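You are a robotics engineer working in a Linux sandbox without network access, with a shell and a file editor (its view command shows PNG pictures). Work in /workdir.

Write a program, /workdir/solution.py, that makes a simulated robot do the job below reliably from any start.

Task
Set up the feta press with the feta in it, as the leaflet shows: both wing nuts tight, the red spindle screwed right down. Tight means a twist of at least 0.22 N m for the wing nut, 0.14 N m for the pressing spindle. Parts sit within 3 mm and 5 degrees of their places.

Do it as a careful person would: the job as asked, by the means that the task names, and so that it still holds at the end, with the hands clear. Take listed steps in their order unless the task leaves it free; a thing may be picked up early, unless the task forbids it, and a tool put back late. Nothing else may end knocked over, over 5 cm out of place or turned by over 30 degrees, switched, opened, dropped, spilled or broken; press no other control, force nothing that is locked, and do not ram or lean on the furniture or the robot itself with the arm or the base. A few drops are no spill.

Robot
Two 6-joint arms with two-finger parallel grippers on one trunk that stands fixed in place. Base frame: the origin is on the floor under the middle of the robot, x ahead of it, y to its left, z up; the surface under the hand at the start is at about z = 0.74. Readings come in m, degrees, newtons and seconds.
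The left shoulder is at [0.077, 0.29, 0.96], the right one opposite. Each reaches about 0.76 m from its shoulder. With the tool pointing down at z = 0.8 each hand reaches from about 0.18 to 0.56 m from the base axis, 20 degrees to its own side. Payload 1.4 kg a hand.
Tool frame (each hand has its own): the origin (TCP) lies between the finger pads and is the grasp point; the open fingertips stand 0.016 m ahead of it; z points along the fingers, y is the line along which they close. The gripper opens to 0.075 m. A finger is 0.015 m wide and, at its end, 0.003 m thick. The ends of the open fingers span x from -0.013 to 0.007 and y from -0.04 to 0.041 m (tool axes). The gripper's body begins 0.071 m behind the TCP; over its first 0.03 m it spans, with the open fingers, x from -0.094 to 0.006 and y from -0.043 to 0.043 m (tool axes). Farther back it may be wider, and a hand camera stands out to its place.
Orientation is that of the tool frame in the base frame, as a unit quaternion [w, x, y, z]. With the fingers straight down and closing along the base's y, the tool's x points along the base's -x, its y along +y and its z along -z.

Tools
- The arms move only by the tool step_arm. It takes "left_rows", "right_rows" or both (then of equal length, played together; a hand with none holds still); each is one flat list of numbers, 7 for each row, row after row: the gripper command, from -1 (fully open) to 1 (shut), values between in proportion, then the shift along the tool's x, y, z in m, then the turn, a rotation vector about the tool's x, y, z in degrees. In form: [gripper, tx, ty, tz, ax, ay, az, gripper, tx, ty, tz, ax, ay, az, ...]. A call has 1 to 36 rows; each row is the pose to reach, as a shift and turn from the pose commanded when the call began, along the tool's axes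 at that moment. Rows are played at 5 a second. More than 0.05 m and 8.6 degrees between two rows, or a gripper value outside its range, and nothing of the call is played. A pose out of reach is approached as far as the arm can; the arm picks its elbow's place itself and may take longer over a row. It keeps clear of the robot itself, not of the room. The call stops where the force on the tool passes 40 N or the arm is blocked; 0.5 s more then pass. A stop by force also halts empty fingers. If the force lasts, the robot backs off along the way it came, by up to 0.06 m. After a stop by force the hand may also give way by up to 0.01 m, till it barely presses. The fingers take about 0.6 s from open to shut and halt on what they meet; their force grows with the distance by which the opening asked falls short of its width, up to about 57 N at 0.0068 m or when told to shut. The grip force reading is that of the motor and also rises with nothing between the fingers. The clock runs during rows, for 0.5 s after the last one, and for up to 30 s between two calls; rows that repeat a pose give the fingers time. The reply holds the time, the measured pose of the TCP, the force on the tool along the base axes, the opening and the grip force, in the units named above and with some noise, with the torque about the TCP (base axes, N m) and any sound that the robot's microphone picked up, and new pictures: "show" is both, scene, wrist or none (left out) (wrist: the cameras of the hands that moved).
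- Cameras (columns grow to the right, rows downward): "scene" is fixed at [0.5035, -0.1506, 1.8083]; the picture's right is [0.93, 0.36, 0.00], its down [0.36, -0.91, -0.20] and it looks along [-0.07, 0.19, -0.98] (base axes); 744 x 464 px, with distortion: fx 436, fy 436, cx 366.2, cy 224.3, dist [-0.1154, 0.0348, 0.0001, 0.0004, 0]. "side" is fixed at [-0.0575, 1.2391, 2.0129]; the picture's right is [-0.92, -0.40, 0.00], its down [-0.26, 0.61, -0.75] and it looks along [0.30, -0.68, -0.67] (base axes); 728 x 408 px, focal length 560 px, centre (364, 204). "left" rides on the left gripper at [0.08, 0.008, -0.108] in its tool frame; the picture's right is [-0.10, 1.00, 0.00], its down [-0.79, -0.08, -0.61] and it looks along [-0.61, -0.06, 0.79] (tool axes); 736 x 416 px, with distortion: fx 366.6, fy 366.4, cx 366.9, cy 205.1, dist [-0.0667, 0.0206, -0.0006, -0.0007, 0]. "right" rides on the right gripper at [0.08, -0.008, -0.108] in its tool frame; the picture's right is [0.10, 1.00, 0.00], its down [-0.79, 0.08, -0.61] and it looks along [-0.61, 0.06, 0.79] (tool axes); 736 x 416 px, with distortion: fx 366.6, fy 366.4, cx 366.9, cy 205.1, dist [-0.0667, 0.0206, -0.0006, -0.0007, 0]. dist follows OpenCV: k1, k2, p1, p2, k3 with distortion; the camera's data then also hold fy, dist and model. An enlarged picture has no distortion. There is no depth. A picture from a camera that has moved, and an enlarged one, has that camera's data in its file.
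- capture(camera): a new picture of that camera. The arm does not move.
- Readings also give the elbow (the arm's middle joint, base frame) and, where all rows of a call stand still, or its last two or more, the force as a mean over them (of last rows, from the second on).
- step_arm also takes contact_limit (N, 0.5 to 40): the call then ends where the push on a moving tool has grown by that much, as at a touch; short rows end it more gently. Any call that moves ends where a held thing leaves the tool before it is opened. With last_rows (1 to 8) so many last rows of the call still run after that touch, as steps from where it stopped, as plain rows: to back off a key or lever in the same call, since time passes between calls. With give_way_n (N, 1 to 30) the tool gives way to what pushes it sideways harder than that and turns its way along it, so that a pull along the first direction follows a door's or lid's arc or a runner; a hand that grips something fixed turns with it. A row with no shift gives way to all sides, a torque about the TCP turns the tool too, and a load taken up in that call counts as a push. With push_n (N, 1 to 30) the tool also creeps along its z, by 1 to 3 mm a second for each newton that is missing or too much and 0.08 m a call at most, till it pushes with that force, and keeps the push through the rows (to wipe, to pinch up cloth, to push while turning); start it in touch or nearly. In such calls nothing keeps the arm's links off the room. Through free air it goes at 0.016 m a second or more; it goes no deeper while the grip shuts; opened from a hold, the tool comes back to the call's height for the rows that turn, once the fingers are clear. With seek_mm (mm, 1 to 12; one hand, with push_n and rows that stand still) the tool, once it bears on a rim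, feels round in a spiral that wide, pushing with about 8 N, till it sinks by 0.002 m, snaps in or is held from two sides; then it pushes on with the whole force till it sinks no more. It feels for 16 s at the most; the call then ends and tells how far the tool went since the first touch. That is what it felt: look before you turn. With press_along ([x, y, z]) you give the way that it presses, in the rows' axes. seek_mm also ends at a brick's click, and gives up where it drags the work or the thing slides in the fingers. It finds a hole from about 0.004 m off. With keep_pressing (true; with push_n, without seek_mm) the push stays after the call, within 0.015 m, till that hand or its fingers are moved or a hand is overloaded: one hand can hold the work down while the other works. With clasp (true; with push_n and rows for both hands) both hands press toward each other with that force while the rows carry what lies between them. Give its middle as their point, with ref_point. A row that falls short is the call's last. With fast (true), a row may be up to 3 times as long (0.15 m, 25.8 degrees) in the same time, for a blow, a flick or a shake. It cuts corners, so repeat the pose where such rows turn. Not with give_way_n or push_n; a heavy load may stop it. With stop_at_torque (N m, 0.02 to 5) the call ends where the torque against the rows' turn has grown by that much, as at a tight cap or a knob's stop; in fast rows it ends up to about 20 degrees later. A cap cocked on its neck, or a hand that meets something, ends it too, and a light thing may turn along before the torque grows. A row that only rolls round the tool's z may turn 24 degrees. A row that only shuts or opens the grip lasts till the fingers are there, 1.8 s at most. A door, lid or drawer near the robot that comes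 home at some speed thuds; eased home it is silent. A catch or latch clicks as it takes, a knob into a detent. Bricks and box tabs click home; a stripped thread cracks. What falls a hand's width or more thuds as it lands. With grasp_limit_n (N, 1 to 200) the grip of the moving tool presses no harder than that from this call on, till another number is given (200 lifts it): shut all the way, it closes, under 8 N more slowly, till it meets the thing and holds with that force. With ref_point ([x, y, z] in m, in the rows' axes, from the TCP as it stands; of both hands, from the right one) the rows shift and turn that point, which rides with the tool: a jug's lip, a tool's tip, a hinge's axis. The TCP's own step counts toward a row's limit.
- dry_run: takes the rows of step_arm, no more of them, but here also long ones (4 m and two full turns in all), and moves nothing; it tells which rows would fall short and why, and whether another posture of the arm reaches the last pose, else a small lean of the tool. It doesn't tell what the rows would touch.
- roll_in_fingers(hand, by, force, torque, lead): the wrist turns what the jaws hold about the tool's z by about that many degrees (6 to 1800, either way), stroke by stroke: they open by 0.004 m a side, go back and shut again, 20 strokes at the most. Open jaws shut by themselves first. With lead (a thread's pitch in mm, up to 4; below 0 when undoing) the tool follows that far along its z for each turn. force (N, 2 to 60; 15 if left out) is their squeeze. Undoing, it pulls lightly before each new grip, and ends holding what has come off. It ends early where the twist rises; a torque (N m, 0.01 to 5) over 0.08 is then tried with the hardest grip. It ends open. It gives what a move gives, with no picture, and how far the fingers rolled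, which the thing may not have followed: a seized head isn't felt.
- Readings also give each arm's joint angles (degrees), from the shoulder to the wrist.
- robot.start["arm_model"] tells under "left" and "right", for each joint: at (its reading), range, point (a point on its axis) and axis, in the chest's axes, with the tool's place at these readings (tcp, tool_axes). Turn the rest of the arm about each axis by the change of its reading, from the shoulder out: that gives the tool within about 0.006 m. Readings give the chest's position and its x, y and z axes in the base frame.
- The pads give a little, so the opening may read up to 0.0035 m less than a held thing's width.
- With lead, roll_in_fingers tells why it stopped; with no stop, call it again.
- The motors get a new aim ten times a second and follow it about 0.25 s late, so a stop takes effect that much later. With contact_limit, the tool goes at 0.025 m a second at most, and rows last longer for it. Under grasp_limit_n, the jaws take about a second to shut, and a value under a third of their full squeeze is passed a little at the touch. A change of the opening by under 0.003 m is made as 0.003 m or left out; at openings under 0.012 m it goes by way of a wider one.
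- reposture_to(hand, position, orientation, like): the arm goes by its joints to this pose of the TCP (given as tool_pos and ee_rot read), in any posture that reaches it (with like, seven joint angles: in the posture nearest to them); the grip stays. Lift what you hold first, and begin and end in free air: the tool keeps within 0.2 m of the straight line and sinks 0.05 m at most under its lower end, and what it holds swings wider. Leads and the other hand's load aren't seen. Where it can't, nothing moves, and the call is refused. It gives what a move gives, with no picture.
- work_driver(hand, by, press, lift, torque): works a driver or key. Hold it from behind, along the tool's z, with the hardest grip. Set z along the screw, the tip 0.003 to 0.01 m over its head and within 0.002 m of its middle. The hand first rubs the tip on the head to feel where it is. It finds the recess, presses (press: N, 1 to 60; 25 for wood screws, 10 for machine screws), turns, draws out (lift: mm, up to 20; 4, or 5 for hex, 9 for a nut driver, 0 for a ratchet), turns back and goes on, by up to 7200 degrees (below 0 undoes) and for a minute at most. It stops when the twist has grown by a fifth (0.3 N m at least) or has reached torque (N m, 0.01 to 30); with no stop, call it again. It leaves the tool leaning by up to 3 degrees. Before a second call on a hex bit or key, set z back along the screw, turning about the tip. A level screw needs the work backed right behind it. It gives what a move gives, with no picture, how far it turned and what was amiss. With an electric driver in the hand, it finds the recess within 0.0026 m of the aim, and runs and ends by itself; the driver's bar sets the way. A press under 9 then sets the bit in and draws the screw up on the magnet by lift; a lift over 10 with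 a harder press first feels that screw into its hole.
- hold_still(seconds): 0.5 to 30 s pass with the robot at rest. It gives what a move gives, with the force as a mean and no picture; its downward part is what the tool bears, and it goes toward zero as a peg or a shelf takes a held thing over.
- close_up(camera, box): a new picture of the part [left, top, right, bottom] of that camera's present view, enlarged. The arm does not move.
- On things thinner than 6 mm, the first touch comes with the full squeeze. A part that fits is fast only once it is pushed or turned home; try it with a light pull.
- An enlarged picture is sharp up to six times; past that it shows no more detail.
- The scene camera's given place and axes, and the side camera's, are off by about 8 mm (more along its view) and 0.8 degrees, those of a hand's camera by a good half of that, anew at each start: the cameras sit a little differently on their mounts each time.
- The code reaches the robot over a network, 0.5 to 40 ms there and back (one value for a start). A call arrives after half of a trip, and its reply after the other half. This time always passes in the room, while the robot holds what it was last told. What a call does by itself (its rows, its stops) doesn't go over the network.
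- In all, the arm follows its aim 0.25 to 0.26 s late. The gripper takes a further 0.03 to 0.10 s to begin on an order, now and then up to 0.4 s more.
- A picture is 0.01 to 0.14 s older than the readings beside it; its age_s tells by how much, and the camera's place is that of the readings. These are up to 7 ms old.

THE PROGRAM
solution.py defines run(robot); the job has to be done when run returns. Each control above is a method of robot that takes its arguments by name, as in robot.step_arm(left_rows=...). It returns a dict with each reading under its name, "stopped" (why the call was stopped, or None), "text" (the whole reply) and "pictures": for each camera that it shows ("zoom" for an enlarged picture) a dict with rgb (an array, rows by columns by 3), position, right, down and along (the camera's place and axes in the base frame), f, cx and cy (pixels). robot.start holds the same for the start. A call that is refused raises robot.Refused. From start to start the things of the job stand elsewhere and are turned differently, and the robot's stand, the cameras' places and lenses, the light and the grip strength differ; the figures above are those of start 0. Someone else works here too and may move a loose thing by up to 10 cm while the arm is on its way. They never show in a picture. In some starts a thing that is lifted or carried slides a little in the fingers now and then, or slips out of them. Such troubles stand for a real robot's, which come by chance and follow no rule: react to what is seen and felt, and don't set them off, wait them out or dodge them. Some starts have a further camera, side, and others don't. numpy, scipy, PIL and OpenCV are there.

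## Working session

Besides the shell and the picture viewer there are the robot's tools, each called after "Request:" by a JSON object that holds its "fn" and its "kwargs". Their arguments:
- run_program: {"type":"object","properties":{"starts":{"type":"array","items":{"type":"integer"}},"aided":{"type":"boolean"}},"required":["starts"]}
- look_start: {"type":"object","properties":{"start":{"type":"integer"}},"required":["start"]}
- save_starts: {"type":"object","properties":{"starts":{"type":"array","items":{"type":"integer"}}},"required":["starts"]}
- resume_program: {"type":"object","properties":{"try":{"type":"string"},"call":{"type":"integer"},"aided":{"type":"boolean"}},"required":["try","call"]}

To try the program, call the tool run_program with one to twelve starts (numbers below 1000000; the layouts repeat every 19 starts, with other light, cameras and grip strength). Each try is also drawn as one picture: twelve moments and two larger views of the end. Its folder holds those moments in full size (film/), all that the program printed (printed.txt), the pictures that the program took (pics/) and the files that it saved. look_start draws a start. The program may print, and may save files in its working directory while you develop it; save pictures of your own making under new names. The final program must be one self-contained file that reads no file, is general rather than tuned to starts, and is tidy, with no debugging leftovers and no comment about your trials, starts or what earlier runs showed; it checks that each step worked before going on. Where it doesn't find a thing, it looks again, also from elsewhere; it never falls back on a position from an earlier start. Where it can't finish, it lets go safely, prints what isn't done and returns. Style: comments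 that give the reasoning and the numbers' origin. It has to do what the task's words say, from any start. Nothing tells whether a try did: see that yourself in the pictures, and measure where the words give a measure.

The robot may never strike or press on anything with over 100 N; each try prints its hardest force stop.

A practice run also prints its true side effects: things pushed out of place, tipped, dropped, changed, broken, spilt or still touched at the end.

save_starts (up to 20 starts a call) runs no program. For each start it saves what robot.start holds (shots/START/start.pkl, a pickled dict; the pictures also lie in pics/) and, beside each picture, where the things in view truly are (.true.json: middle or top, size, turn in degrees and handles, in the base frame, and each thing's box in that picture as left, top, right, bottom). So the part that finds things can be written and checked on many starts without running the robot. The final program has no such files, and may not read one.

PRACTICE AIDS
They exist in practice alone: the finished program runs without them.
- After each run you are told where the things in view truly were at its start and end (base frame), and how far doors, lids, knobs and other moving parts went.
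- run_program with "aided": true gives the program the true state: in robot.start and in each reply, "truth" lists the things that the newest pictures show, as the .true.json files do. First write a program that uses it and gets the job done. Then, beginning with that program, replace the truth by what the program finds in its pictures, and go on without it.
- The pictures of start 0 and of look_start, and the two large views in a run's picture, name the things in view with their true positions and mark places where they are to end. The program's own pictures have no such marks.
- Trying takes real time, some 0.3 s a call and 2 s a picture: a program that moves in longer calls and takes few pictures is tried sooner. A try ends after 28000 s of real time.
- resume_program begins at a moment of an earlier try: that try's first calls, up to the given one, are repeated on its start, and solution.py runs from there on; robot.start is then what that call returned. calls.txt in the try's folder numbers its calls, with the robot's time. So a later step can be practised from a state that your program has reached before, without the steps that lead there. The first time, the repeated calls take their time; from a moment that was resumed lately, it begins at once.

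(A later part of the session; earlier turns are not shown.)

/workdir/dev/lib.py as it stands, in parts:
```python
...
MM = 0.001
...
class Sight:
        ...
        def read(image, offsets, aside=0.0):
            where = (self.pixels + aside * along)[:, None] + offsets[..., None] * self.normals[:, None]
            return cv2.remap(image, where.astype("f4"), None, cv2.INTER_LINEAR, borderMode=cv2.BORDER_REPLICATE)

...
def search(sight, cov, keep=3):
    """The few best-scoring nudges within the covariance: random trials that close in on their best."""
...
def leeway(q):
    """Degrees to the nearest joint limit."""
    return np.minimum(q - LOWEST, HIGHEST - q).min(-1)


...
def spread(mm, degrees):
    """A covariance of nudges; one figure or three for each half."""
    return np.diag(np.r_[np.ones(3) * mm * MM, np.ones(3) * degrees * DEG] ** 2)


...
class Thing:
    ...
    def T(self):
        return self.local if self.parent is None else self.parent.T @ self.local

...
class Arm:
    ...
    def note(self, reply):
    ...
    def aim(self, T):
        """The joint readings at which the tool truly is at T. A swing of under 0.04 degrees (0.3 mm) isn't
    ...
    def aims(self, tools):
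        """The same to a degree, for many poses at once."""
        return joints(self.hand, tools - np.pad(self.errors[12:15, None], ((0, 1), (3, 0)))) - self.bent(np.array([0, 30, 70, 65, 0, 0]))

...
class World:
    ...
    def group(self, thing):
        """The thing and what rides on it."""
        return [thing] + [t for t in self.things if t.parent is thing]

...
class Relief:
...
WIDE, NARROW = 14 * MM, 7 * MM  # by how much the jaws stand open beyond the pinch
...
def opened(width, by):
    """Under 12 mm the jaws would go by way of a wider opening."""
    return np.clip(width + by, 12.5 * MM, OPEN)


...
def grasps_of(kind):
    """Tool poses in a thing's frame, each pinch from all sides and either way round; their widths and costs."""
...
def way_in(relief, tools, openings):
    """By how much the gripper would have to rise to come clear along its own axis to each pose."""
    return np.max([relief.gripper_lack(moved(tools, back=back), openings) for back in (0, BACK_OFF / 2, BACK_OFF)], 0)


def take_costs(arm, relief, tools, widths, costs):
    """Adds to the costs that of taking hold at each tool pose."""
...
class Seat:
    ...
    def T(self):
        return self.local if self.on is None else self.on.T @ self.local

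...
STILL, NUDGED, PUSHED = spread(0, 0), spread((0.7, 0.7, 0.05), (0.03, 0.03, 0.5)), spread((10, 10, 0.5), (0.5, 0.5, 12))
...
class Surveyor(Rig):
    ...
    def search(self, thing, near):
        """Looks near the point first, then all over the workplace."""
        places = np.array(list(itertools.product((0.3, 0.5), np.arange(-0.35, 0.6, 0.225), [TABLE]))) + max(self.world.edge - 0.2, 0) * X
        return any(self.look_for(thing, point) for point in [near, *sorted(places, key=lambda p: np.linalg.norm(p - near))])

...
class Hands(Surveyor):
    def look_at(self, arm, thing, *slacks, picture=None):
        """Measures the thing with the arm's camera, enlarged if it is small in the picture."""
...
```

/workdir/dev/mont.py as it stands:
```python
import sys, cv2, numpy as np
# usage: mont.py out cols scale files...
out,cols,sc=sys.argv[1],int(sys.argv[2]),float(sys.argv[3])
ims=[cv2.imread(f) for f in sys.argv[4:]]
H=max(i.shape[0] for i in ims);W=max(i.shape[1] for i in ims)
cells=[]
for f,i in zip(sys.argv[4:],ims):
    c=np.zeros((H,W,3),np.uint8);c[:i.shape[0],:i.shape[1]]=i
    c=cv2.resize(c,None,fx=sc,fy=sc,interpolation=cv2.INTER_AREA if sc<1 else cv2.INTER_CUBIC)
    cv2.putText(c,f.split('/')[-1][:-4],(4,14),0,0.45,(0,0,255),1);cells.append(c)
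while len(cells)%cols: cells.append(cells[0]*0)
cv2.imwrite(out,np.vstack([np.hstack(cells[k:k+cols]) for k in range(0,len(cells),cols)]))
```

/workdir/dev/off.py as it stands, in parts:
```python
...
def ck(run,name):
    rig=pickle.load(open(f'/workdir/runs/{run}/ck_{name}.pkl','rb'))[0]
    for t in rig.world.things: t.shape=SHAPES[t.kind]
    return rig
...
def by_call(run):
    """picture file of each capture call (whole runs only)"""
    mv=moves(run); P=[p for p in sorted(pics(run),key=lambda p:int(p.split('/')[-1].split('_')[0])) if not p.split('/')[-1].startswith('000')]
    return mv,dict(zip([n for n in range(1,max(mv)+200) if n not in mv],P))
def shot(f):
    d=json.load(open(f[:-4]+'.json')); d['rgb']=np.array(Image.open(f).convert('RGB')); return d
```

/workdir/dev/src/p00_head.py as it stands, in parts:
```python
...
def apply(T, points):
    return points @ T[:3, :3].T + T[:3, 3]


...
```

View /tmp/m.png

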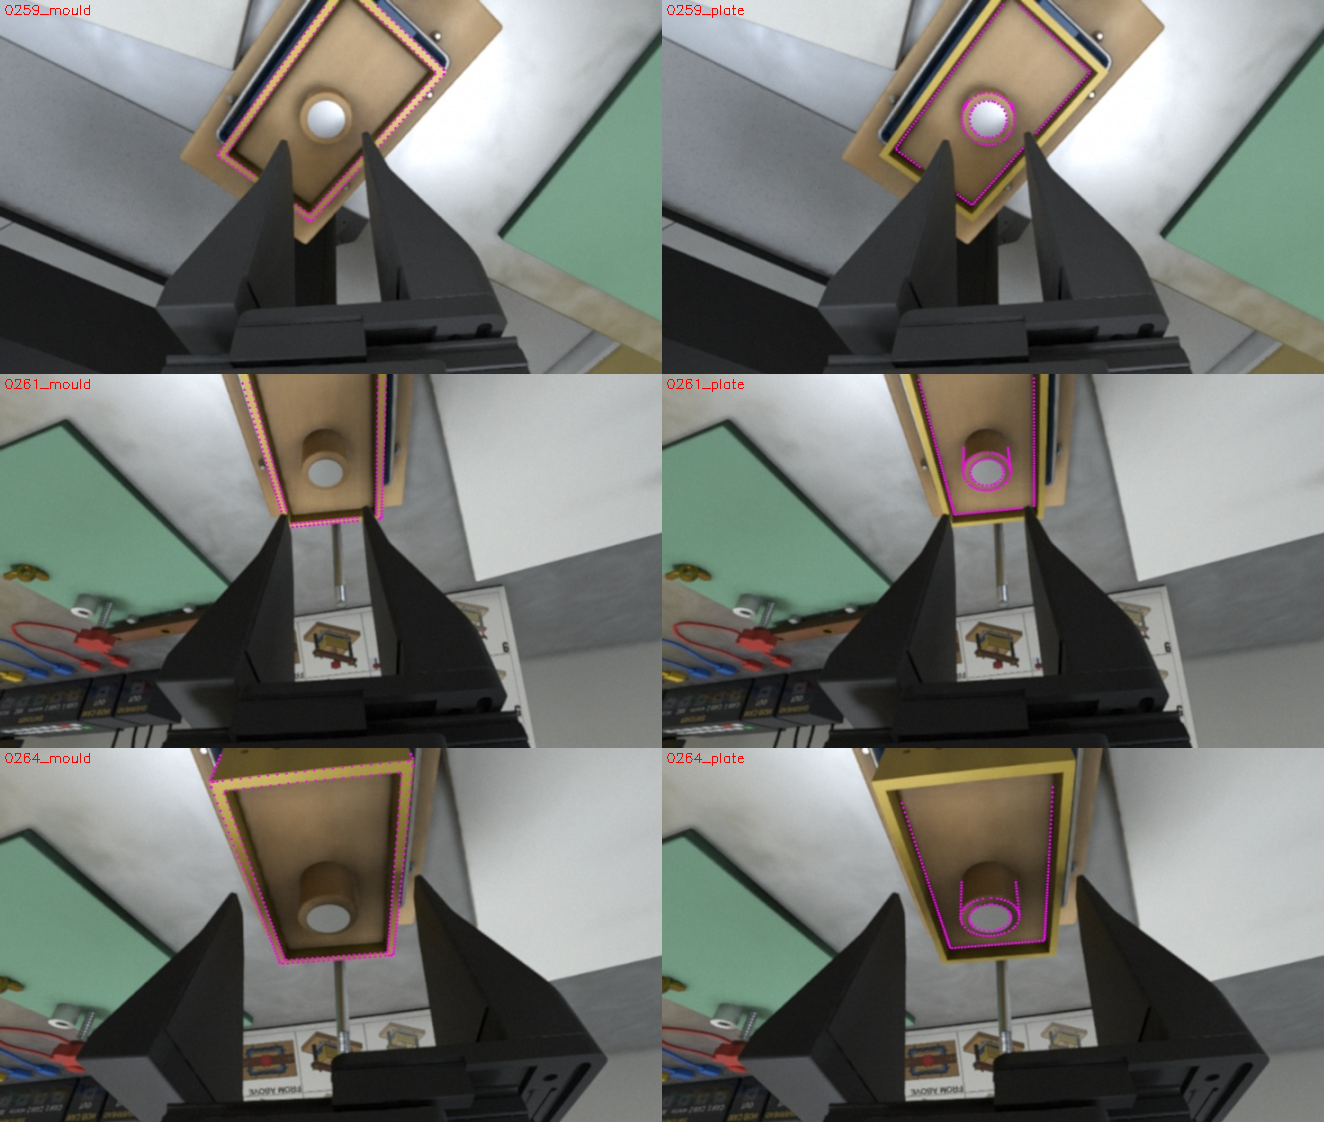

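```bash
cd /workdir; cat > /tmp/th.py <<'E'
import re,glob,sys
kind=sys.argv[1]
for r in sorted(glob.glob('/workdir/runs/03[578]_*')):
    L=open(r+'/log.txt').read().split('\n'); on=False; out=''; aim=''; seek=0;n=0
    for l in L:
        if '>> start_thread' in l: 
            on=kind in l; n=0; seek=0
            if out: print(r[-11:],out); out=''
        if not on: continue
        if ' aim ' in l: aim=re.sub(' +',' ',re.search(r'aim +\[([^]]*)\]',l).group(1)).strip().split(' ')[:3]
        if 'seek_mm' in l: seek+=1
        m=re.search(r'### stroke roll (\S+)\.\.(\S+) lean (\d+) z (\S+)',l)
        if m:
            n+=1
            if n==1: out+='aim %s seek%d lean %s '%(','.join(aim),seek,m.group(3))
            if n<=4: out+='| %d° z%s '%(float(m.group(2))-float(m.group(1)),m.group(4))
    if out: print(r[-11:],out)
E
python3 /tmp/th.py spindle; python3 /tmp/th.py nut | awk 'NR%2==0'
```

```text
035_start57 aim -0.3,-1.,-3.8 seek1 lean 33 | 96° z120.2 | 190° z116.6 | 173° z113.9 | 167° z111.8 
035_start58 aim 1.,-0.6,-4.2 seek0 lean 31 | 90° z120.1 | 198° z117.6 | 175° z115.7 | 175° z113.5 
035_start60 aim -2.7,-2.6,-3.7 seek1 lean 49 | 188° z118.9 | 167° z115.0 | 168° z113.4 | 174° z111.4 
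035_start63 aim 0.7,-0.5,-3.6 seek1 lean 48 | 77° z121.3 | 191° z117.0 | 168° z115.1 | 168° z112.6 
035_start67 aim -3.7,0.1,-3.9 seek0 lean 59 | 174° z120.6 | 178° z117.5 | 166° z115.7 | 165° z113.3 
035_start71 aim -1.5,-0.7,-4.1 seek1 lean 67 | 202° z118.8 | 176° z116.0 | 171° z114.2 | 178° z110.5 
035_start74 aim 0.7,-2.2,-3.6 seek0 lean 32 | 144° z118.6 | 60° z117.9 | 60° z117.9 | 60° z117.1 
037_start78 aim -0.8,0.3,-4.7 seek0 lean 60 | 195° z117.9 | 178° z115.9 | 171° z114.9 | 165° z112.8 
037_start80 aim 0.3,0.,-4.5 seek0 lean 62 | 200° z118.6 | 183° z116.8 | 190° z114.4 | 189° z112.0 
037_start83 aim -2.1,-0.4,-4.4 seek0 lean 60 | 202° z118.6 | 178° z115.6 | 167° z113.9 | 166° z111.7 
037_start84 aim 0.2,2.,-2.2 seek0 lean 60 | 205° z122.7 | 177° z118.0 | 165° z116.1 | 166° z113.9 
037_start85 aim 1.3,1.,-3. seek0 lean 61 | 108° z121.6 | 178° z117.7 | 168° z115.1 | 190° z113.3 
037_start87 aim 0.9,0.3,-4.4 seek0 lean 60 | 170° z119.0 | 190° z116.7 | 184° z114.3 | 173° z112.2 
037_start89 aim -1.9,-0.6,-3.9 seek0 lean 59 | 173° z118.7 | 179° z116.6 | 172° z114.9 | 167° z113.1 
037_start90 aim 0.2,-0.5,-4.5 seek0 lean 61 | 105° z120.6 | 189° z116.8 | 190° z114.9 | 190° z112.9 
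037_start92 aim -1.1,-1.2,-3.8 seek0 lean 46 | 188° z118.9 | 189° z115.8 | 188° z114.4 | 171° z112.3 
38_start100 aim 1.7,-3.4,-1.9 seek1 lean 36 | 126° z119.0 | 183° z116.6 | 166° z114.1 | 166° z112.4 
38_start101 aim 0.6,-4.5,-1.7 seek1 lean 48 | 98° z120.8 | 184° z117.2 | 168° z114.6 | 173° z112.7 
38_start105 aim -1.6,1.7,-2.4 seek0 lean 63 | 148° z122.9 
38_start107 aim 0.7,0.5,-3.8 seek0 lean 45 | 185° z117.9 | 189° z116.4 | 188° z115.0 | 177° z111.6 
38_start110 aim -2.,-1.3,-3.2 seek1 lean 48 | 190° z119.1 | 189° z116.5 | 179° z114.6 | 167° z112.5 
038_start94 aim 3.4,0.1,-1.7 seek1 lean 66 | 187° z122.5 
038_start94 aim -2.5,0.3,-3.2 seek4 lean 62 | 184° z119.5 | 191° z116.9 | 168° z115.7 | 167° z113.4 
038_start95 aim 1.5,-2.7,-2.6 seek0 lean 46 | 124° z120.5 | 185° z115.9 | 167° z114.4 | 165° z113.8 
038_start96 aim -0.1,-2.9,-3.1 seek1 lean 34 | 89° z119.9 | 199° z116.7 | 175° z114.5 | 175° z112.6 
038_start98 aim -2.3,-1.6,-4.1 seek1 lean 51 | 191° z118.3 | 167° z116.1 | 167° z114.3 | 166° z112.5 
035_start57 aim 0.,0.4,-2.1 seek0 lean 8 | 157° z130.5 | 81° z129.6 | 175° z129.8 | 175° z129.0 
035_start58 aim 0.5,0.5,-2.6 seek1 lean 6 | 149° z130.2 | 175° z130.9 | 175° z130.3 | 180° z129.8 
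035_start60 aim -0.4,0.4,-2.3 seek0 lean 1 | 189° z130.8 | 185° z130.1 | 179° z129.1 | 173° z129.5 
035_start63 aim -0.2,-0.3,-2.6 seek0 lean 1 | 187° z131.4 | 177° z130.6 | 169° z130.4 | 170° z130.2 
035_start67 aim 0.7,1.4,-2.6 seek1 lean 32 | 114° z130.3 | 192° z130.2 | 185° z129.4 | 180° z129.0 
035_start71 aim 1.6,0.5,-1.3 seek3 lean 13 | 203° z134.2 | 154° z133.9 | 189° z134.3 | 183° z133.1 
035_start74 aim -0.2,0.4,-1.4 seek0 lean 16 | 156° z130.2 | 88° z131.2 | 180° z129.7 | 174° z129.6 
037_start78 aim 0.3,-0.2,-1.6 seek0 lean 2 | 190° z130.7 | 186° z129.9 | 174° z129.6 | 173° z128.7 
037_start80 aim -0.2,-0.4,-2.8 seek0 lean 24 | 153° z130.9 | 111° z131.5 | 166° z130.5 | 173° z129.7 
037_start83 aim 0.5,-0.4,-1.9 seek0 lean 8 | 164° z130.9 | 169° z129.1 | 181° z129.5 | 181° z129.1 
037_start84 aim -2.8,12.6,-10.3 seek0 lean 1 | 191° z125.5 | 180° z128.9 | 179° z128.7 | 180° z128.9 
037_start85 aim 0.6,0.9,-1.4 seek0 lean 7 | 163° z131.5 | 163° z131.1 | 180° z130.4 | 180° z130.1 
037_start87 aim 0.5,-0.1,-1.6 seek0 lean 23 | 180° z129.6 | 98° z129.6 | 174° z130.7 | 181° z130.1 
037_start89 aim 0.4,-1.4,-1.5 seek0 lean 15 | 150° z131.1 | 182° z129.5 | 181° z129.8 | 181° z129.0 
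037_start90 aim 0.5,-1.1,-2.3 seek0 lean 1 | 170° z131.3 | 160° z131.1 | 170° z131.1 | 175° z130.1 
037_start92 aim 0.3,0.2,-2.1 seek0 lean 16 | 186° z129.9 | 169° z129.7 | 180° z129.6 | 175° z128.2 
38_start100 aim 0.8,-0.3,-2.3 seek0 lean 1 | 191° z130.4 | 174° z130.5 | 180° z130.4 | 180° z129.6 
38_start101 aim 0.6,0.2,-1.9 seek1 lean 14 | 142° z130.3 | 100° z130.8 | 188° z129.9 | 187° z129.4 
38_start105 aim 0.1,-0.8,-2. seek0 lean 7 | 163° z131.8 | 163° z130.9 | 181° z130.1 | 181° z128.9 
38_start107 aim 0.6,0.2,-2.2 seek0 lean 7 | 140° z130.7 | 170° z130.8 | 175° z129.9 | 181° z129.2 
38_start110 aim 0.3,-0.1,-2.3 seek0 lean 0 | 176° z130.6 | 158° z131.0 | 170° z129.5 | 176° z129.4 
038_start94 aim 0.3,0.,-1.8 seek0 lean 8 | 169° z131.1 | 163° z129.6 | 175° z129.1 | 169° z128.9 
038_start95 aim -0.7,-1.3,-2.6 seek0 lean 17 | 165° z130.3 | 187° z128.6 | 174° z128.3 | 174° z128.8 
038_start96 aim -0.1,0.2,-2. seek1 lean 13 | 173° z131.2 | 176° z130.7 | 181° z130.3 | 182° z129.7 
038_start98 aim 0.,0.,-2.4 seek0 lean 1 | 191° z130.5 | 163° z130.3 | 174° z129.6 | 180° z128.3 
```

```bash
cd /workdir/dev; export PYTHONPATH=.:$PYTHONPATH; cat > /tmp/d93.py <<'E'
from off import *
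run='038_start93'; R=ck(run,'nut1'); w=R.world; mv,P=by_call(run); arm=w.arms['right']
nut=max((t for t in R.loose if t.kind=='nut'),key=lambda t:t in w.things)
class Rob:
    Refused=KeyError
    def capture(s,**k): s.n+=1; return {'pictures':{'right':shot(P[s.n])}}
    def close_up(s,**k): s.n+=1; return {'pictures':{'zoom':shot(P[s.n])}}
R.robot=rob=Rob()
for n in (513,516,519):
    arm.note(mv[n][4]); rob.n=n
    print(R.look_at(arm,nut,NUDGED,PUSHED+spread(0,4)), nut.T[:3,3]/MM, nut.T[:3,:3].round(2).tolist(), 'lowest',apply(nut.T,nut.shape.cloud)[:,2].min()/MM)
    G,W,own=grasps_of('nut'); rel=Relief(w,[nut]); tools=nut.T@G
    for a in w.arms.values():
        c=take_costs(a,rel,tools,W,own.copy())
        for k in np.argsort(c)[:6]:
            if np.isfinite(c[k]): print(a.hand,k,'c%.2f'%c[k],G[k][:3,3]/MM,G[k][:3,2],'room',way_in(rel,tools[k][None],opened(W[k],NARROW))/MM,'lee',leeway(a.aim(tools[k])).round(1),leeway(a.aims(tools[k])).round(1),a.aim(tools[k]).round(),a.aims(tools[k]).round())
print([(t.kind,(t.T[:3,3]/MM).round()) for t in w.things if t.parent is None])
E
python3 /tmp/d93.py; cd ../runs/038_start93/ov; python3 ../../../dev/mont.py /tmp/m.png 2 0.8 0514_nut.jpg 0515_nut.jpg
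```

```text
True [ 380.33 -352.29  760.55] [[0.61, 0.11, 0.78], [0.76, 0.21, -0.62], [-0.23, 0.97, 0.05]] lowest 752.067704236466
right 118 c0.66 [-3.71 11.41 16.5 ] [ 0.31 -0.95 -0.  ] room [5.25] lee 53.3 53.2 [-14.  32. 115.  27.   3.  27.] [-14.  31. 115.  26.   4.  27.]
right 119 c0.67 [-3.68 11.32 18.07] [ 0.31 -0.94 -0.13] room [5.58] lee 46.6 46.9 [-15.  37. 106.  36.   6.  25.] [-15.  37. 106.  36.   7.  25.]
right 117 c0.71 [-3.68 11.32 14.93] [ 0.31 -0.94  0.13] room [6.] lee 45.0 45.0 [-12.  26. 123.  17.  -0.  28.] [-12.  26. 123.  16.   0.  28.]
True [ 380.92 -352.91  760.67] [[0.61, 0.12, 0.78], [0.75, 0.21, -0.62], [-0.24, 0.97, 0.04]] lowest 752.1865075075668
right 118 c0.66 [-3.71 11.41 16.5 ] [ 0.31 -0.95 -0.  ] room [5.03] lee 53.8 53.7 [-14.  32. 114.  27.   3.  27.] [-14.  32. 114.  27.   3.  27.]
right 119 c0.67 [-3.68 11.32 18.07] [ 0.31 -0.94 -0.13] room [4.36] lee 46.1 46.4 [-15.  38. 105.  37.   6.  25.] [-15.  38. 106.  37.   6.  25.]
right 117 c0.71 [-3.68 11.32 14.93] [ 0.31 -0.94  0.13] room [5.67] lee 45.6 45.5 [-12.  27. 122.  17.  -0.  28.] [-12.  26. 123.  17.   0.  28.]
True [ 381.   -352.77  760.74] [[0.61, 0.13, 0.78], [0.75, 0.22, -0.62], [-0.25, 0.97, 0.03]] lowest 752.2550441622369
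right 118 c0.66 [-3.71 11.41 16.5 ] [ 0.31 -0.95 -0.  ] room [4.81] lee 54.7 54.6 [-13.  32. 113.  28.   3.  27.] [-14.  32. 113.  28.   3.  27.]
right 119 c0.67 [-3.68 11.32 18.07] [ 0.31 -0.94 -0.13] room [4.1] lee 45.0 45.4 [-15.  38. 105.  38.   6.  25.] [-15.  38. 105.  38.   6.  25.]
right 117 c0.70 [-3.68 11.32 14.93] [ 0.31 -0.94  0.13] room [5.42] lee 46.5 46.4 [-12.  27. 122.  18.  -1.  29.] [-12.  27. 122.  18.  -0.  29.]
right 116 c0.85 [-3.58 11.02 13.39] [ 0.3  -0.92  0.26] room [5.97] lee 38.6 38.5 [-10.  23. 129.   8.  -5.  30.] [-10.  22. 130.   8.  -4.  30.]
[('base', array([452.,  11., 740.])), ('leaflet', array([733., -12., 740.])), ('green board', array([ 429., -264.,  740.])), ('white board', array([401., 267., 740.])), ('spindle', array([ 474., -332.,  752.])), ('nut', array([ 381., -353.,  761.])), ('nut', array([ 378., -353.,  760.])), ('cradle', array([ 550., -257.,  762.])), ('peg', array([452., 362., 752.])), ('peg', array([352., 363., 752.])), ('holder', array([ 474., -332.,  752.]))][ WARN:0@0.014] global loadsave.cpp:275 findDecoder imread_('0515_nut.jpg'): can't open/read file: check file path/integrity
Traceback (most recent call last):
  File "/workdir/runs/038_start93/ov/../../../dev/mont.py", line 5, in <module>
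    H=max(i.shape[0] for i in ims);W=max(i.shape[1] for i in ims)
  File "/workdir/runs/038_start93/ov/../../../dev/mont.py", line 5, in <genexpr>
    H=max(i.shape[0] for i in ims);W=max(i.shape[1] for i in ims)
          ^^^^^^^
AttributeError: 'NoneType' object has no attribute 'shape'
```

View /tmp/m.png

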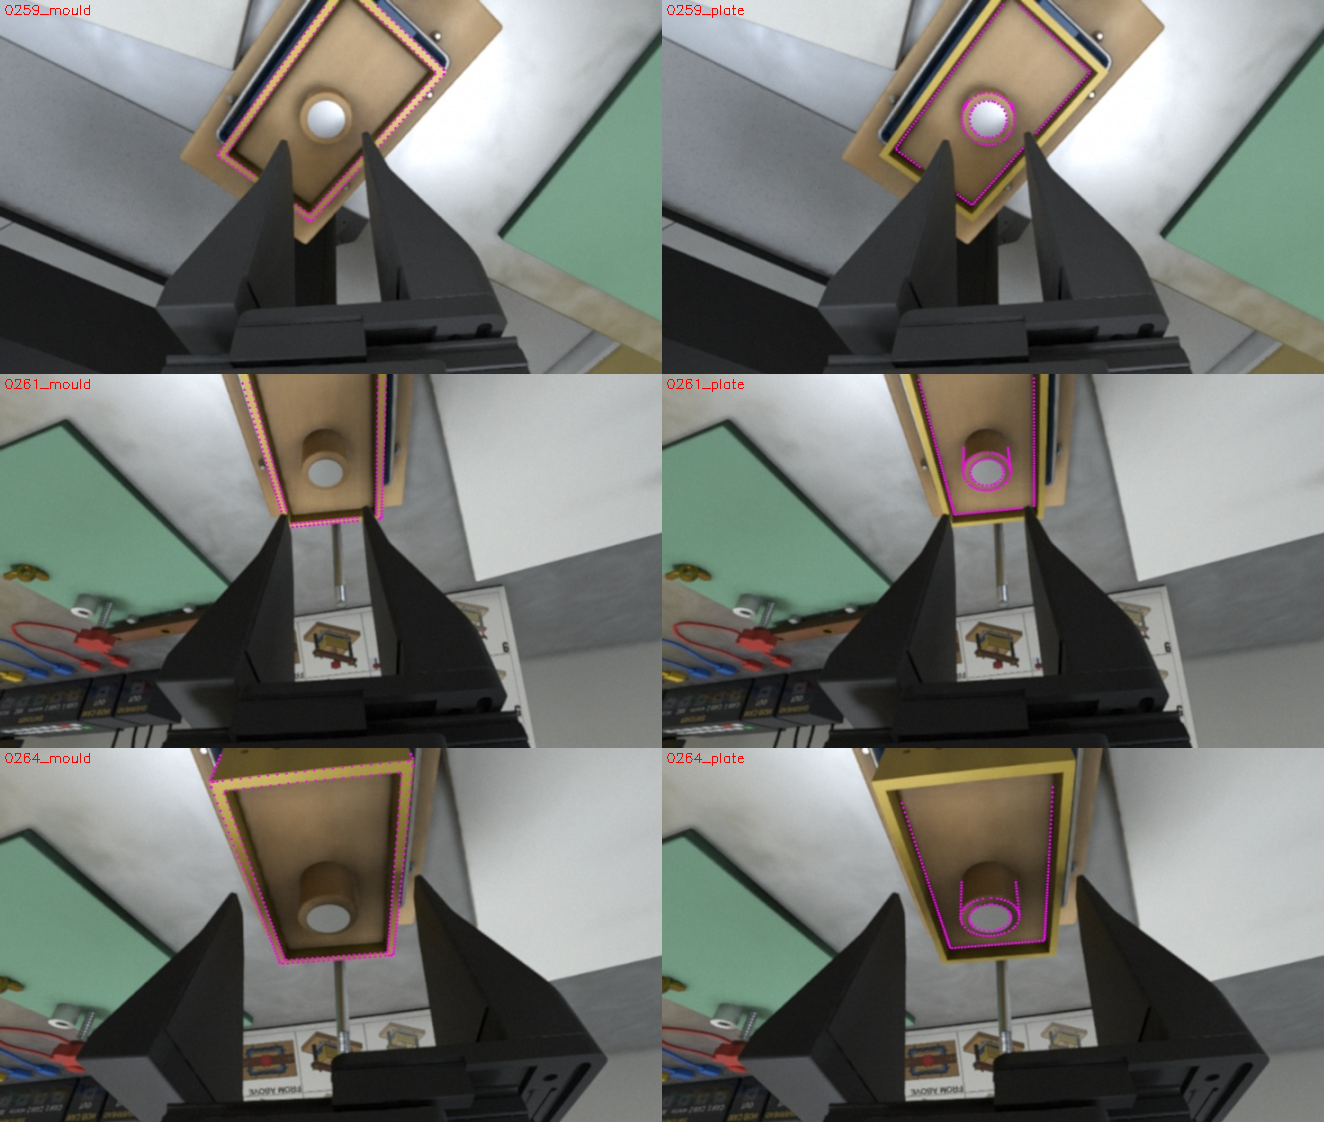

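```bash
cd /workdir; grep -n "FOUND\|see nut\|TROUBLE\|take_stock" runs/038_start93/log.txt | sed -e 's/  */ /g' -e 's/ sd \[.*//' | awk '$2<515' | cut -c1-420
```

```text
19: 11 7.6 see nut scene f1670 True [0.76 0.87 n171] [0.79 0.86 n182] d [ 0. 0. -0.2 0. -0. -0.1]
20: 11 7.6 see nut scene f1670 True [0.72 0.51 n170] [0.80 0.86 n109] d [ 28.1 -55.2 -0.3 4.5 -5.1 20.5]
21: 11 7.6 FOUND base[453, 9, 807] leaflet[734, -14, 873] green board[430, -265, 746] white board[402, 266, 746] bar[552, -259, 764] drain[399, 252, 766] mould[261, 370, 779] plate[412, -211, 767] tube[453, 361, 795] tube[353, 362, 795] spindle[474, -333, 783] tray[565, 307, 760] feta[270, -250, 772] nut[388, -362, 760] nut[388, -361, 760] cradle[553, -259, 757] peg[453, 361, 759] peg[353, 362, 759] holder[474, -333,
75: 37 90.5 TROUBLE the tray has slipped
82: 40 95.1 >> take_stock tray
96: 51 105.2 see nut scene f1669 True [0.80 0.86 n121] [0.80 0.87 n121] d [ 0. 0.1 -0.1 0. -0. 0.1]
97: 51 105.2 see nut scene f1669 True [0.78 0.87 n142] [0.79 0.87 n137] d [-0.3 -0.3 -0.3 0.3 0.2 -0.1]
395: 196 254.5 TROUBLE the drain doesn't go down into its place
469: 226 293.7 TROUBLE the mould has slipped
476: 229 298.3 >> take_stock mould
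487: 239 301.7 see nut scene f1670 True [0.79 0.86 n123] [0.78 0.86 n129] d [ 0. 0. -0.1 0. -0. 0. ]
488: 239 301.7 see nut scene f1670 True [0.77 0.87 n126] [0.78 0.87 n121] d [-0. -0.1 -0.4 -0.1 -0.7 0.1]
731: 349 437.1 TROUBLE the plate lies otherwise than planned
1084: 514 663.0 see nut right f366 True [0.57 0.94 n136] [0.70 0.95 n133] d [ 2.5 0.7 -0.2 -5.5 -5.6 2.7]
```

```bash
cd /workdir; n=$(grep "aim \[ *-2.8 *12.6" runs/037_start84/log.txt | awk '{print $1}'); dev/lg 037_start84 $((n-6)) $((n+10)) 200
```

```text
 418 537.9 step l 2 p [459.6 268.1 897.5] q [3 30 86 65 -2 -100] w15.7 g56 F [0.0, 0.2, 0.5] M [0.0, 0.03, -0.05] 
 418 537.9 steer miss [-0.3 0.1 -0.2 0.1 0. -0.1]
 419 537.9 see bar left f366 True [0.81 0.86 n296] [0.81 0.84 n296] d [-0.6 0.2 -0.6 -0.1 -0.1 -0.2]
 419 537.9 see tube left f366 True [0.85 0.89 n60] d [-0.3 0.1 -0.1 0. 0.1 0.2]
 419 537.9 see mould left f366 True [0.73 1.00 n62] d [-0. 0.1 0. 0. 0.1 0.]
 419 537.9 see nut left f366 True [0.69 0.67 n150] [0.69 0.65 n149] d [-0.1 -0.1 0.1 -0.1 0.4 -0.2]
 420 537.9 see nut left f945 True [0.71 0.64 n150] d [0. -0.1 0.2 -0.1 0.3 0.2]
 420 537.9 aim [0. -0.2 7.7 -0.1 0.6 -0.1] stray 0.3 infingers [-0. -0.2 -1.9 0.5 -0.3 0.2]
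 421 539.7 step l 2 {'contact_limit': 4} p [459.8 267.4 888.5] q [3 30 88 63 -2 -100] w15.8 g56 F [-2.6, -0.1, -0.1] M [0.13, -0.42, -0.03] STOP stopped in row 1 (left hand): touch; the commanded pose
 422 540.7 step l 2 {'contact_limit': 4} p [459.8 267.4 888.4] q [3 30 87 63 -2 -100] w15.8 g56 F [-3.5, -0.2, -0.8] M [0.1, -0.4, 0.03] STOP stopped in row 1 (left hand): touch; the commanded pose no
 423 540.7 see bar left f366 True [0.81 0.85 n288] [0.81 0.86 n288] d [-0.1 -0.5 -0.2 -0.1 -0.1 -0.2]
 423 540.7 see tube left f366 True [0.84 0.83 n62] d [0.2 0.1 -0. 0. 0. 0.1]
 423 540.7 see mould left f366 True [0.85 1.00 n67] d [-0.1 0.1 0. 0.1 0. 0.]
 423 540.7 see nut left f366 True [0.72 0.70 n152] [0.70 0.95 n150] d [-2.8 12.4 -8. 27.8 7.1 0.8]
 424 540.7 see nut left f937 True [0.59 0.87 n115] d [0. 0.5 -0.5 0.6 -0.2 -0.2]
 424 540.7 aim [-2.8 12.6 -10.3 28.1 7.1 0.8] stray 13.9 infingers [-13.2 -0.3 6.5 -0.2 -29.5 -1.]
 425 548.8 step l 35 {'push_n': 3} p [459.3 267.9 886.5] q [-10 30 89 60 -1 91] w15.8 g56 F [0.0, -0.9, 1.0] M [0.03, 0.4, 0.02] 
 426 550.1 step l 1 p [459.9 267.5 887.1] q [-10 30 88 60 -1 91] w60.2 g0 F [-0.81, -0.04, 0.12] M [0.0, -0.04, 0.01] 
 426 550.1 ### stroke roll -100..91 lean 1 z 125.5 False
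 427 551.0 step l 2 p [459.1 267.8 924.8] q [-10 28 82 68 -1 91] w60.2 g0 F [0.5, 0.6, -0.5] M [0.02, -0.02, 0.0] 
 427 551.0 >> screw_down nut 
 427 551.0 route rows 35 cpu 0.0
 428 558.7 step l 35 p [460.7 268.7 962.] q [2 34 65 81 -1 -69] w60.2 g0 F [-0.81, -0.1, -0.21] M [0.0, 0.0, -0.03] 
 429 558.7 see bar left f366 True [0.72 0.98 n125] [0.74 0.98 n124] d [0.1 -0.1 -1. -0.1 0. 0.1]
 429 558.7 see base left f366 True [0.75 0.91 n92] d [0.2 0.2 0.1 0. -0.1 -0.2]
 429 558.7 see tube left f366 True [0.76 1.00 n21] d [-0.1 -0.1 0. -0. 0. 0.]
 429 558.7 see nut left f366 True [0.64 0.80 n227] [0.65 0.84 n227] d [0.4 0.5 2.5 -0.3 0.2 1.1]
 430 558.7 see nut left f1145 True [0.73 0.82 n227] d [-0.1 -0.2 1. 0.1 0. 0.]
 431 559.9 step l 1 {'grasp_limit_n': 200} p [460.6 268.7 962.2] q [2 34 64 81 -2 -68] w60.2 g0 F [-0.72, -0.08, 0.13] M [0.03, 0.0, -0.01] 
 432 561.1 step l 3 p [458.5 267.9 914.6] q [2 34 76 70 -2 -70] w60.2 g0 F [-0.1, -0.4, 0.3] M [-0.01, 0.02, 0.0] 
 433 562.0 step l 2 p [460.6 268.4 912.2] q [2 34 75 71 -2 -70] w60.2 g0 F [-1.6, -1.0, -1.5] M [0.02, 0.01, 0.03] 
 433 562.0 steer miss [0.6 -0.1 -1.1 -0.1 0.1 0.2]
 434 562.0 see bar left f366 True [0.79 1.00 n133] [0.79 1.00 n133] d [0.1 -0. -0.8 -0.1 -0.1 0.1]
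 434 562.0 see tube left f366 True [0.78 1.00 n32] d [-0.1 -0.2 0. -0.1 0. 0.]
 434 562.0 see mould left f366 True [0.83 1.00 n51] d [-0. 0. 0.2 0. 0. -0.1]
 434 562.0 see nut left f366 True [0.68 0.74 n226] [0.70 0.74 n226] d [0.1 -0. 1. 0. -0. -0.1]
```

```bash
cd /workdir; for r in runs/038_*; do echo "== $r"; grep -v "joints allow" $r/log.txt | awk '/>> start_thread nut/{on=1} /screw_down|start_thread spindle/{on=0} on' | grep "leg nut\|grasp_limit_n': \(7\|60\)\|taken\|TROUBLE\|heard" | sed -e 's/  */ /g' | awk '/leg nut/{g=$0; sub(/.*grasp /,"",g); sub(/ cpu.*/,"",g); sub(/via.*/,"via",g); last=g; next} /grasp_limit_n.: 7/{printf "%s %s :",$1,last} /grasp_limit_n/{match($0,/ w[0-9.]+/); printf "%s",substr($0,RSTART,RLENGTH); next} /taken/{sub(/.*taken/,""); print " taken" $0; next} /TROUBLE/{ if ($0 !~ /otherwise/) print "   !!" $0}' | sed -e 's/-0\.0/0/g' -e 's/0\.0\([],]\)/0\1/g' -e 's/\[ /[/g'| cut -c1-190; done
```

```text
== runs/038_start100
372 [3.2 9.9 22.5] z [-0.27, -0.82, -0.5] y [-0.95, 0.31, 0] via : w40.6 w39.8 taken [0.9 -0.3 -0.9 0.4 0.3 1.3]
   !! 381 527.3 TROUBLE the nut has slipped
412 [0. 10.4 22.5] z [0, -0.87, -0.5] y [1.0, 0, 0] via : w40.4 w39.6 taken [-1.1 -0.4 0.5 0.7 -1.2 -0.5]
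437 [0. 0. 19.] z [0, 0, -1.0] y [0, 1.0, 0] direct : w16.4 w15.6 taken [-0.4 -0.1 -1.1 0.2 -0.7 -0.8]
582 [-1.4 0. 18.9] z [0.13, 0, -0.99] y [0, 1.0, 0] direct : w16.4 w15.6 taken [-0.9 0.2 -0.9 -0.3 -0.5 0.1]
== runs/038_start101
448 [3.6 11. 13.4] z [-0.3, -0.92, 0.26] y [0.95, -0.31, 0] via : w40.8 w39.8 taken [-0.3 -0. -2.1 0.5 0.7 0.1]
481 [3.2 9.9 22.5] z [-0.27, -0.82, -0.5] y [-0.95, 0.31, 0] via : w40.6 w40.0 taken [-2. -0.3 -0.4 -0. -0.2 1.4]
508 [0. -3.1 28.1] z [0, 0.26, -0.97] y [-1.0, 0, 0] direct : w41.6 w40.8 taken [0.1 -0. 2.5 -0.1 -0.2 0.2]
669 [3.2 9.9 22.5] z [-0.27, -0.82, -0.5] y [-0.95, 0.31, 0] via : w40.7 w39.8 taken [-0.5 -0.1 -0.9 0.3 0.3 0.3]
699 [0. -6. 26.9] z [0, 0.5, -0.87] y [-1.0, 0, 0] direct : w41.3 w40.8 taken [-0. -0.2 -0.4 0.2 -0. -0.3]
== runs/038_start105
357 [-3.2 9.9 22.5] z [0.27, -0.82, -0.5] y [0.95, 0.31, 0] via : w40.0 w39.6   !! 359 522.4 TROUBLE the nut has slipped
386 [-3.7 11.4 16.5] z [0.31, -0.95, 0] y [0.95, 0.31, 0] via : w40.3 w39.6 taken [0.1 0.2 -2.2 0.1 -0. 0.1]
   !! 391 586.7 TROUBLE the nut has slipped
417 [1.4 0. 18.9] z [-0.13, 0, -0.99] y [0, -1.0, 0] direct : w16.5 w15.6 taken [-0.6 0.2 -1. -0.5 -0.1 0.3]
846 [-3.6 11. 13.4] z [0.3, -0.92, 0.26] y [0.95, 0.31, 0] via : w40.7 w39.8 taken [0.2 0. -1.9 -0.4 -0. -0.2]
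876 [-3.2 9.9 22.5] z [0.27, -0.82, -0.5] y [0.95, 0.31, 0] via : w40.7 w39.6 taken [-1.8 -0. -0.3 -0.1 -1.5 -0. ]
904 [0. 0. 19.] z [0, 0, -1.0] y [0, -1.0, 0] direct : w16.5 w15.8 taken [-0.2 0. -2. -0.6 0.3 0. ]
== runs/038_start107
372 [-3.6 11. 19.6] z [0.3, -0.92, -0.26] y [0.95, 0.31, 0] via : w40.4 w39.6 taken [-0. -0.2 -0.7 0.7 -1.1 -0.8]
400 [1.4 0. 18.9] z [-0.13, 0, -0.99] y [0, -1.0, 0] direct : w16.6 w15.8 taken [-0.1 -0.2 -1.7 0.7 -0.4 0.1]
566 [-3.6 11. 19.6] z [0.3, -0.92, -0.26] y [0.95, 0.31, 0] via : w40.4 w39.6 taken [0.5 0.1 -1.1 -0.3 -0.7 0.1]
594 [2.8 0. 18.6] z [-0.26, 0, -0.97] y [0, -1.0, 0] direct : w16.4 w15.8 taken [0.3 -0.1 -0.7 0. -0.1 -0.2]
== runs/038_start110
371 [3.6 11. 13.4] z [-0.3, -0.92, 0.26] y [-0.95, 0.31, 0] via : w40.2 w39.8 taken [0.4 -0. -0.3 -0.2 -0.6 0.6]
403 [3.2 9.9 22.5] z [-0.27, -0.82, -0.5] y [-0.95, 0.31, 0] via : w40.6 w39.8 taken [-2.6 0.1 0.7 -0.1 -0. 0.2]
428 [0. 0. 19.] z [0, 0, -1.0] y [0, -1.0, 0] direct : w16.4 w16.0 taken [-0.1 -0.2 -1.2 0.7 0.3 -0.3]
571 [1.9 5.7 26.9] z [-0.15, -0.48, -0.87] y [0.95, -0.31, 0] direct : w15.2   !! 573 853.6 TROUBLE the fingers missed the nut
591 [2.8 0. 18.6] z [-0.26, 0, -0.97] y [0, 1.0, 0] via : w16.8 w16.0 taken [0.3 0.1 0. 0.4 -0.3 -0.1]
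623 [-2.8 0. 18.6] z [0.26, 0, -0.97] y [0, 1.0, 0] direct : w16.4 w15.6 taken [0.8 -0. -0.8 0.3 0.1 -0.2]
== runs/038_start93
== runs/038_start94
364 [-3.2 9.9 22.5] z [0.27, -0.82, -0.5] y [0.95, 0.31, 0] via : w27.3   !! 366 480.5 TROUBLE the fingers missed the nut
381 [-3.4 10.5 21.1] z [0.29, -0.88, -0.38] y [0.95, 0.31, 0] via : w39.9 w39.3   !! 383 500.3 TROUBLE the nut has slipped
414 [-3.7 11.4 16.5] z [0.31, -0.95, 0] y [0.95, 0.31, 0] via : w40.2 w39.3 taken [0.2 0.2 -2.1 0.9 -0.3 0.4]
440 [-3.4 10.5 21.1] z [0.29, -0.88, -0.38] y [0.95, 0.31, 0] via : w40.2 w39.6 taken [0.1 -0.1 0.1 0.3 -1.1 -0.4]
465 [1.4 0. 18.9] z [-0.13, 0, -0.99] y [0, -1.0, 0] direct : w16.5 w15.6 taken [-0.6 0.2 -0.7 -0.2 0.1 -0.3]
   !! 600 857.9 TROUBLE the nut isn't where it was
624 [-3.6 11. 19.6] z [0.3, -0.92, -0.26] y [0.95, 0.31, 0] via : w40.2 w39.6 taken [1.3 -0.1 -0.4 0.2 -0.2 -0.5]
649 [0. 0. 19.] z [0, 0, -1.0] y [0, 1.0, 0] direct : w16.2 w15.6 taken [-0.7 0.1 -0.3 -0.1 -0.7 0.1]
== runs/038_start95
438 [0. 9.5 23.8] z [0, -0.79, -0.61] y [1.0, 0, 0] via : w40.5 w39.8 taken [-1.9 -0.2 1.2 0.5 -1.3 -1.5]
   !! 447 640.6 TROUBLE the nut has slipped
483 [-2.8 0. 18.6] z [0.26, 0, -0.97] y [0, -1.0, 0] direct : w16.7 w15.6 taken [0.2 -0.5 -0.8 1. -0.3 0.5]
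623 [-3.6 11. 13.4] z [0.3, -0.92, 0.26] y [0.95, 0.31, 0] via : w40.1 w39.8 taken [0.6 0.4 -1.7 -0.6 0.8 1.3]
649 [-2.9 9.1 23.8] z [0.25, -0.75, -0.61] y [0.95, 0.31, 0] via : w40.5 w39.8 taken [-1.2 -0. -0.1 0.2 -0.3 -0.1]
   !! 654 993.3 TROUBLE the nut has slipped
686 [3.6 11. 19.6] z [-0.3, -0.92, -0.26] y [0.95, -0.31, 0] via : w40.5 w39.4 taken [-0.2 0.1 -0.5 -0.2 -0.1 0.5]
   !! 691 1036.7 TROUBLE the nut has slipped
724 [-1.4 0. 18.9] z [0.13, 0, -0.99] y [0, 1.0, 0] via : w16.3 w15.6 taken [0. 0.2 -1.2 -0.2 -0.3 0.1]
752 [0. 0. 19.] z [0, 0, -1.0] y [0, -1.0, 0] direct : w16.3 w15.6 taken [-0.2 -0.1 -0.8 0.3 1.3 0.4]
== runs/038_start96
394 [-3.7 11.4 16.5] z [0.31, -0.95, 0] y [-0.95, -0.31, 0] via : w40.1 w39.5 taken [-0.5 -0.2 -2.1 -0.6 0.8 0.6]
421 [-2.9 9.1 23.8] z [0.25, -0.75, -0.61] y [-0.95, -0.31, 0] via : w40.7 w39.9 taken [-0.7 0.1 -0.4 0.6 -0. -1. ]
448 [-2.8 0. 18.6] z [0.26, 0, -0.97] y [0, 1.0, 0] direct : w16.6 w15.8 taken [0.5 0.1 -0.8 -0.1 -0. -0.3]
905 [2.9 9.1 23.8] z [-0.25, -0.75, -0.61] y [-0.95, 0.31, 0] via : w40.5 w0.0   !! 908 1230.2 TROUBLE the fingers missed the nut
   !! 911 1235.0 TROUBLE the nut isn't where it was
938 [1.4 0. 18.9] z [-0.13, 0, -0.99] y [0, -1.0, 0] via : w16.6 w15.8 taken [0.6 0. -0.9 -0.2 -0.9 0.4]
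969 [2.8 0. 18.6] z [-0.26, 0, -0.97] y [0, -1.0, 0] direct : w16.4 w15.8 taken [2.2 -0.1 -0.7 0.2 0. 0.3]
== runs/038_start98
396 [-3.4 10.5 21.1] z [0.29, -0.88, -0.38] y [0.95, 0.31, 0] via : w40.5 w39.7 taken [-0.6 0.1 0.1 -0.3 -0.9 -0.1]
422 [0. 0. 19.] z [0, 0, -1.0] y [0, -1.0, 0] direct : w16.5 w15.7 taken [-1.4 -0.2 -2.6 0.7 -0.2 0.4]
582 [3.2 9.9 22.5] z [-0.27, -0.82, -0.5] y [-0.95, 0.31, 0] via : w40.5 w39.7 taken [0.5 -0.1 -1.5 0.1 0.5 0.1]
611 [2.8 0. 18.6] z [-0.26, 0, -0.97] y [0, -1.0, 0] direct : w16.5 w15.9 taken [-1.4 -0.2 -0. -0.1 -0.3 0.6]
```

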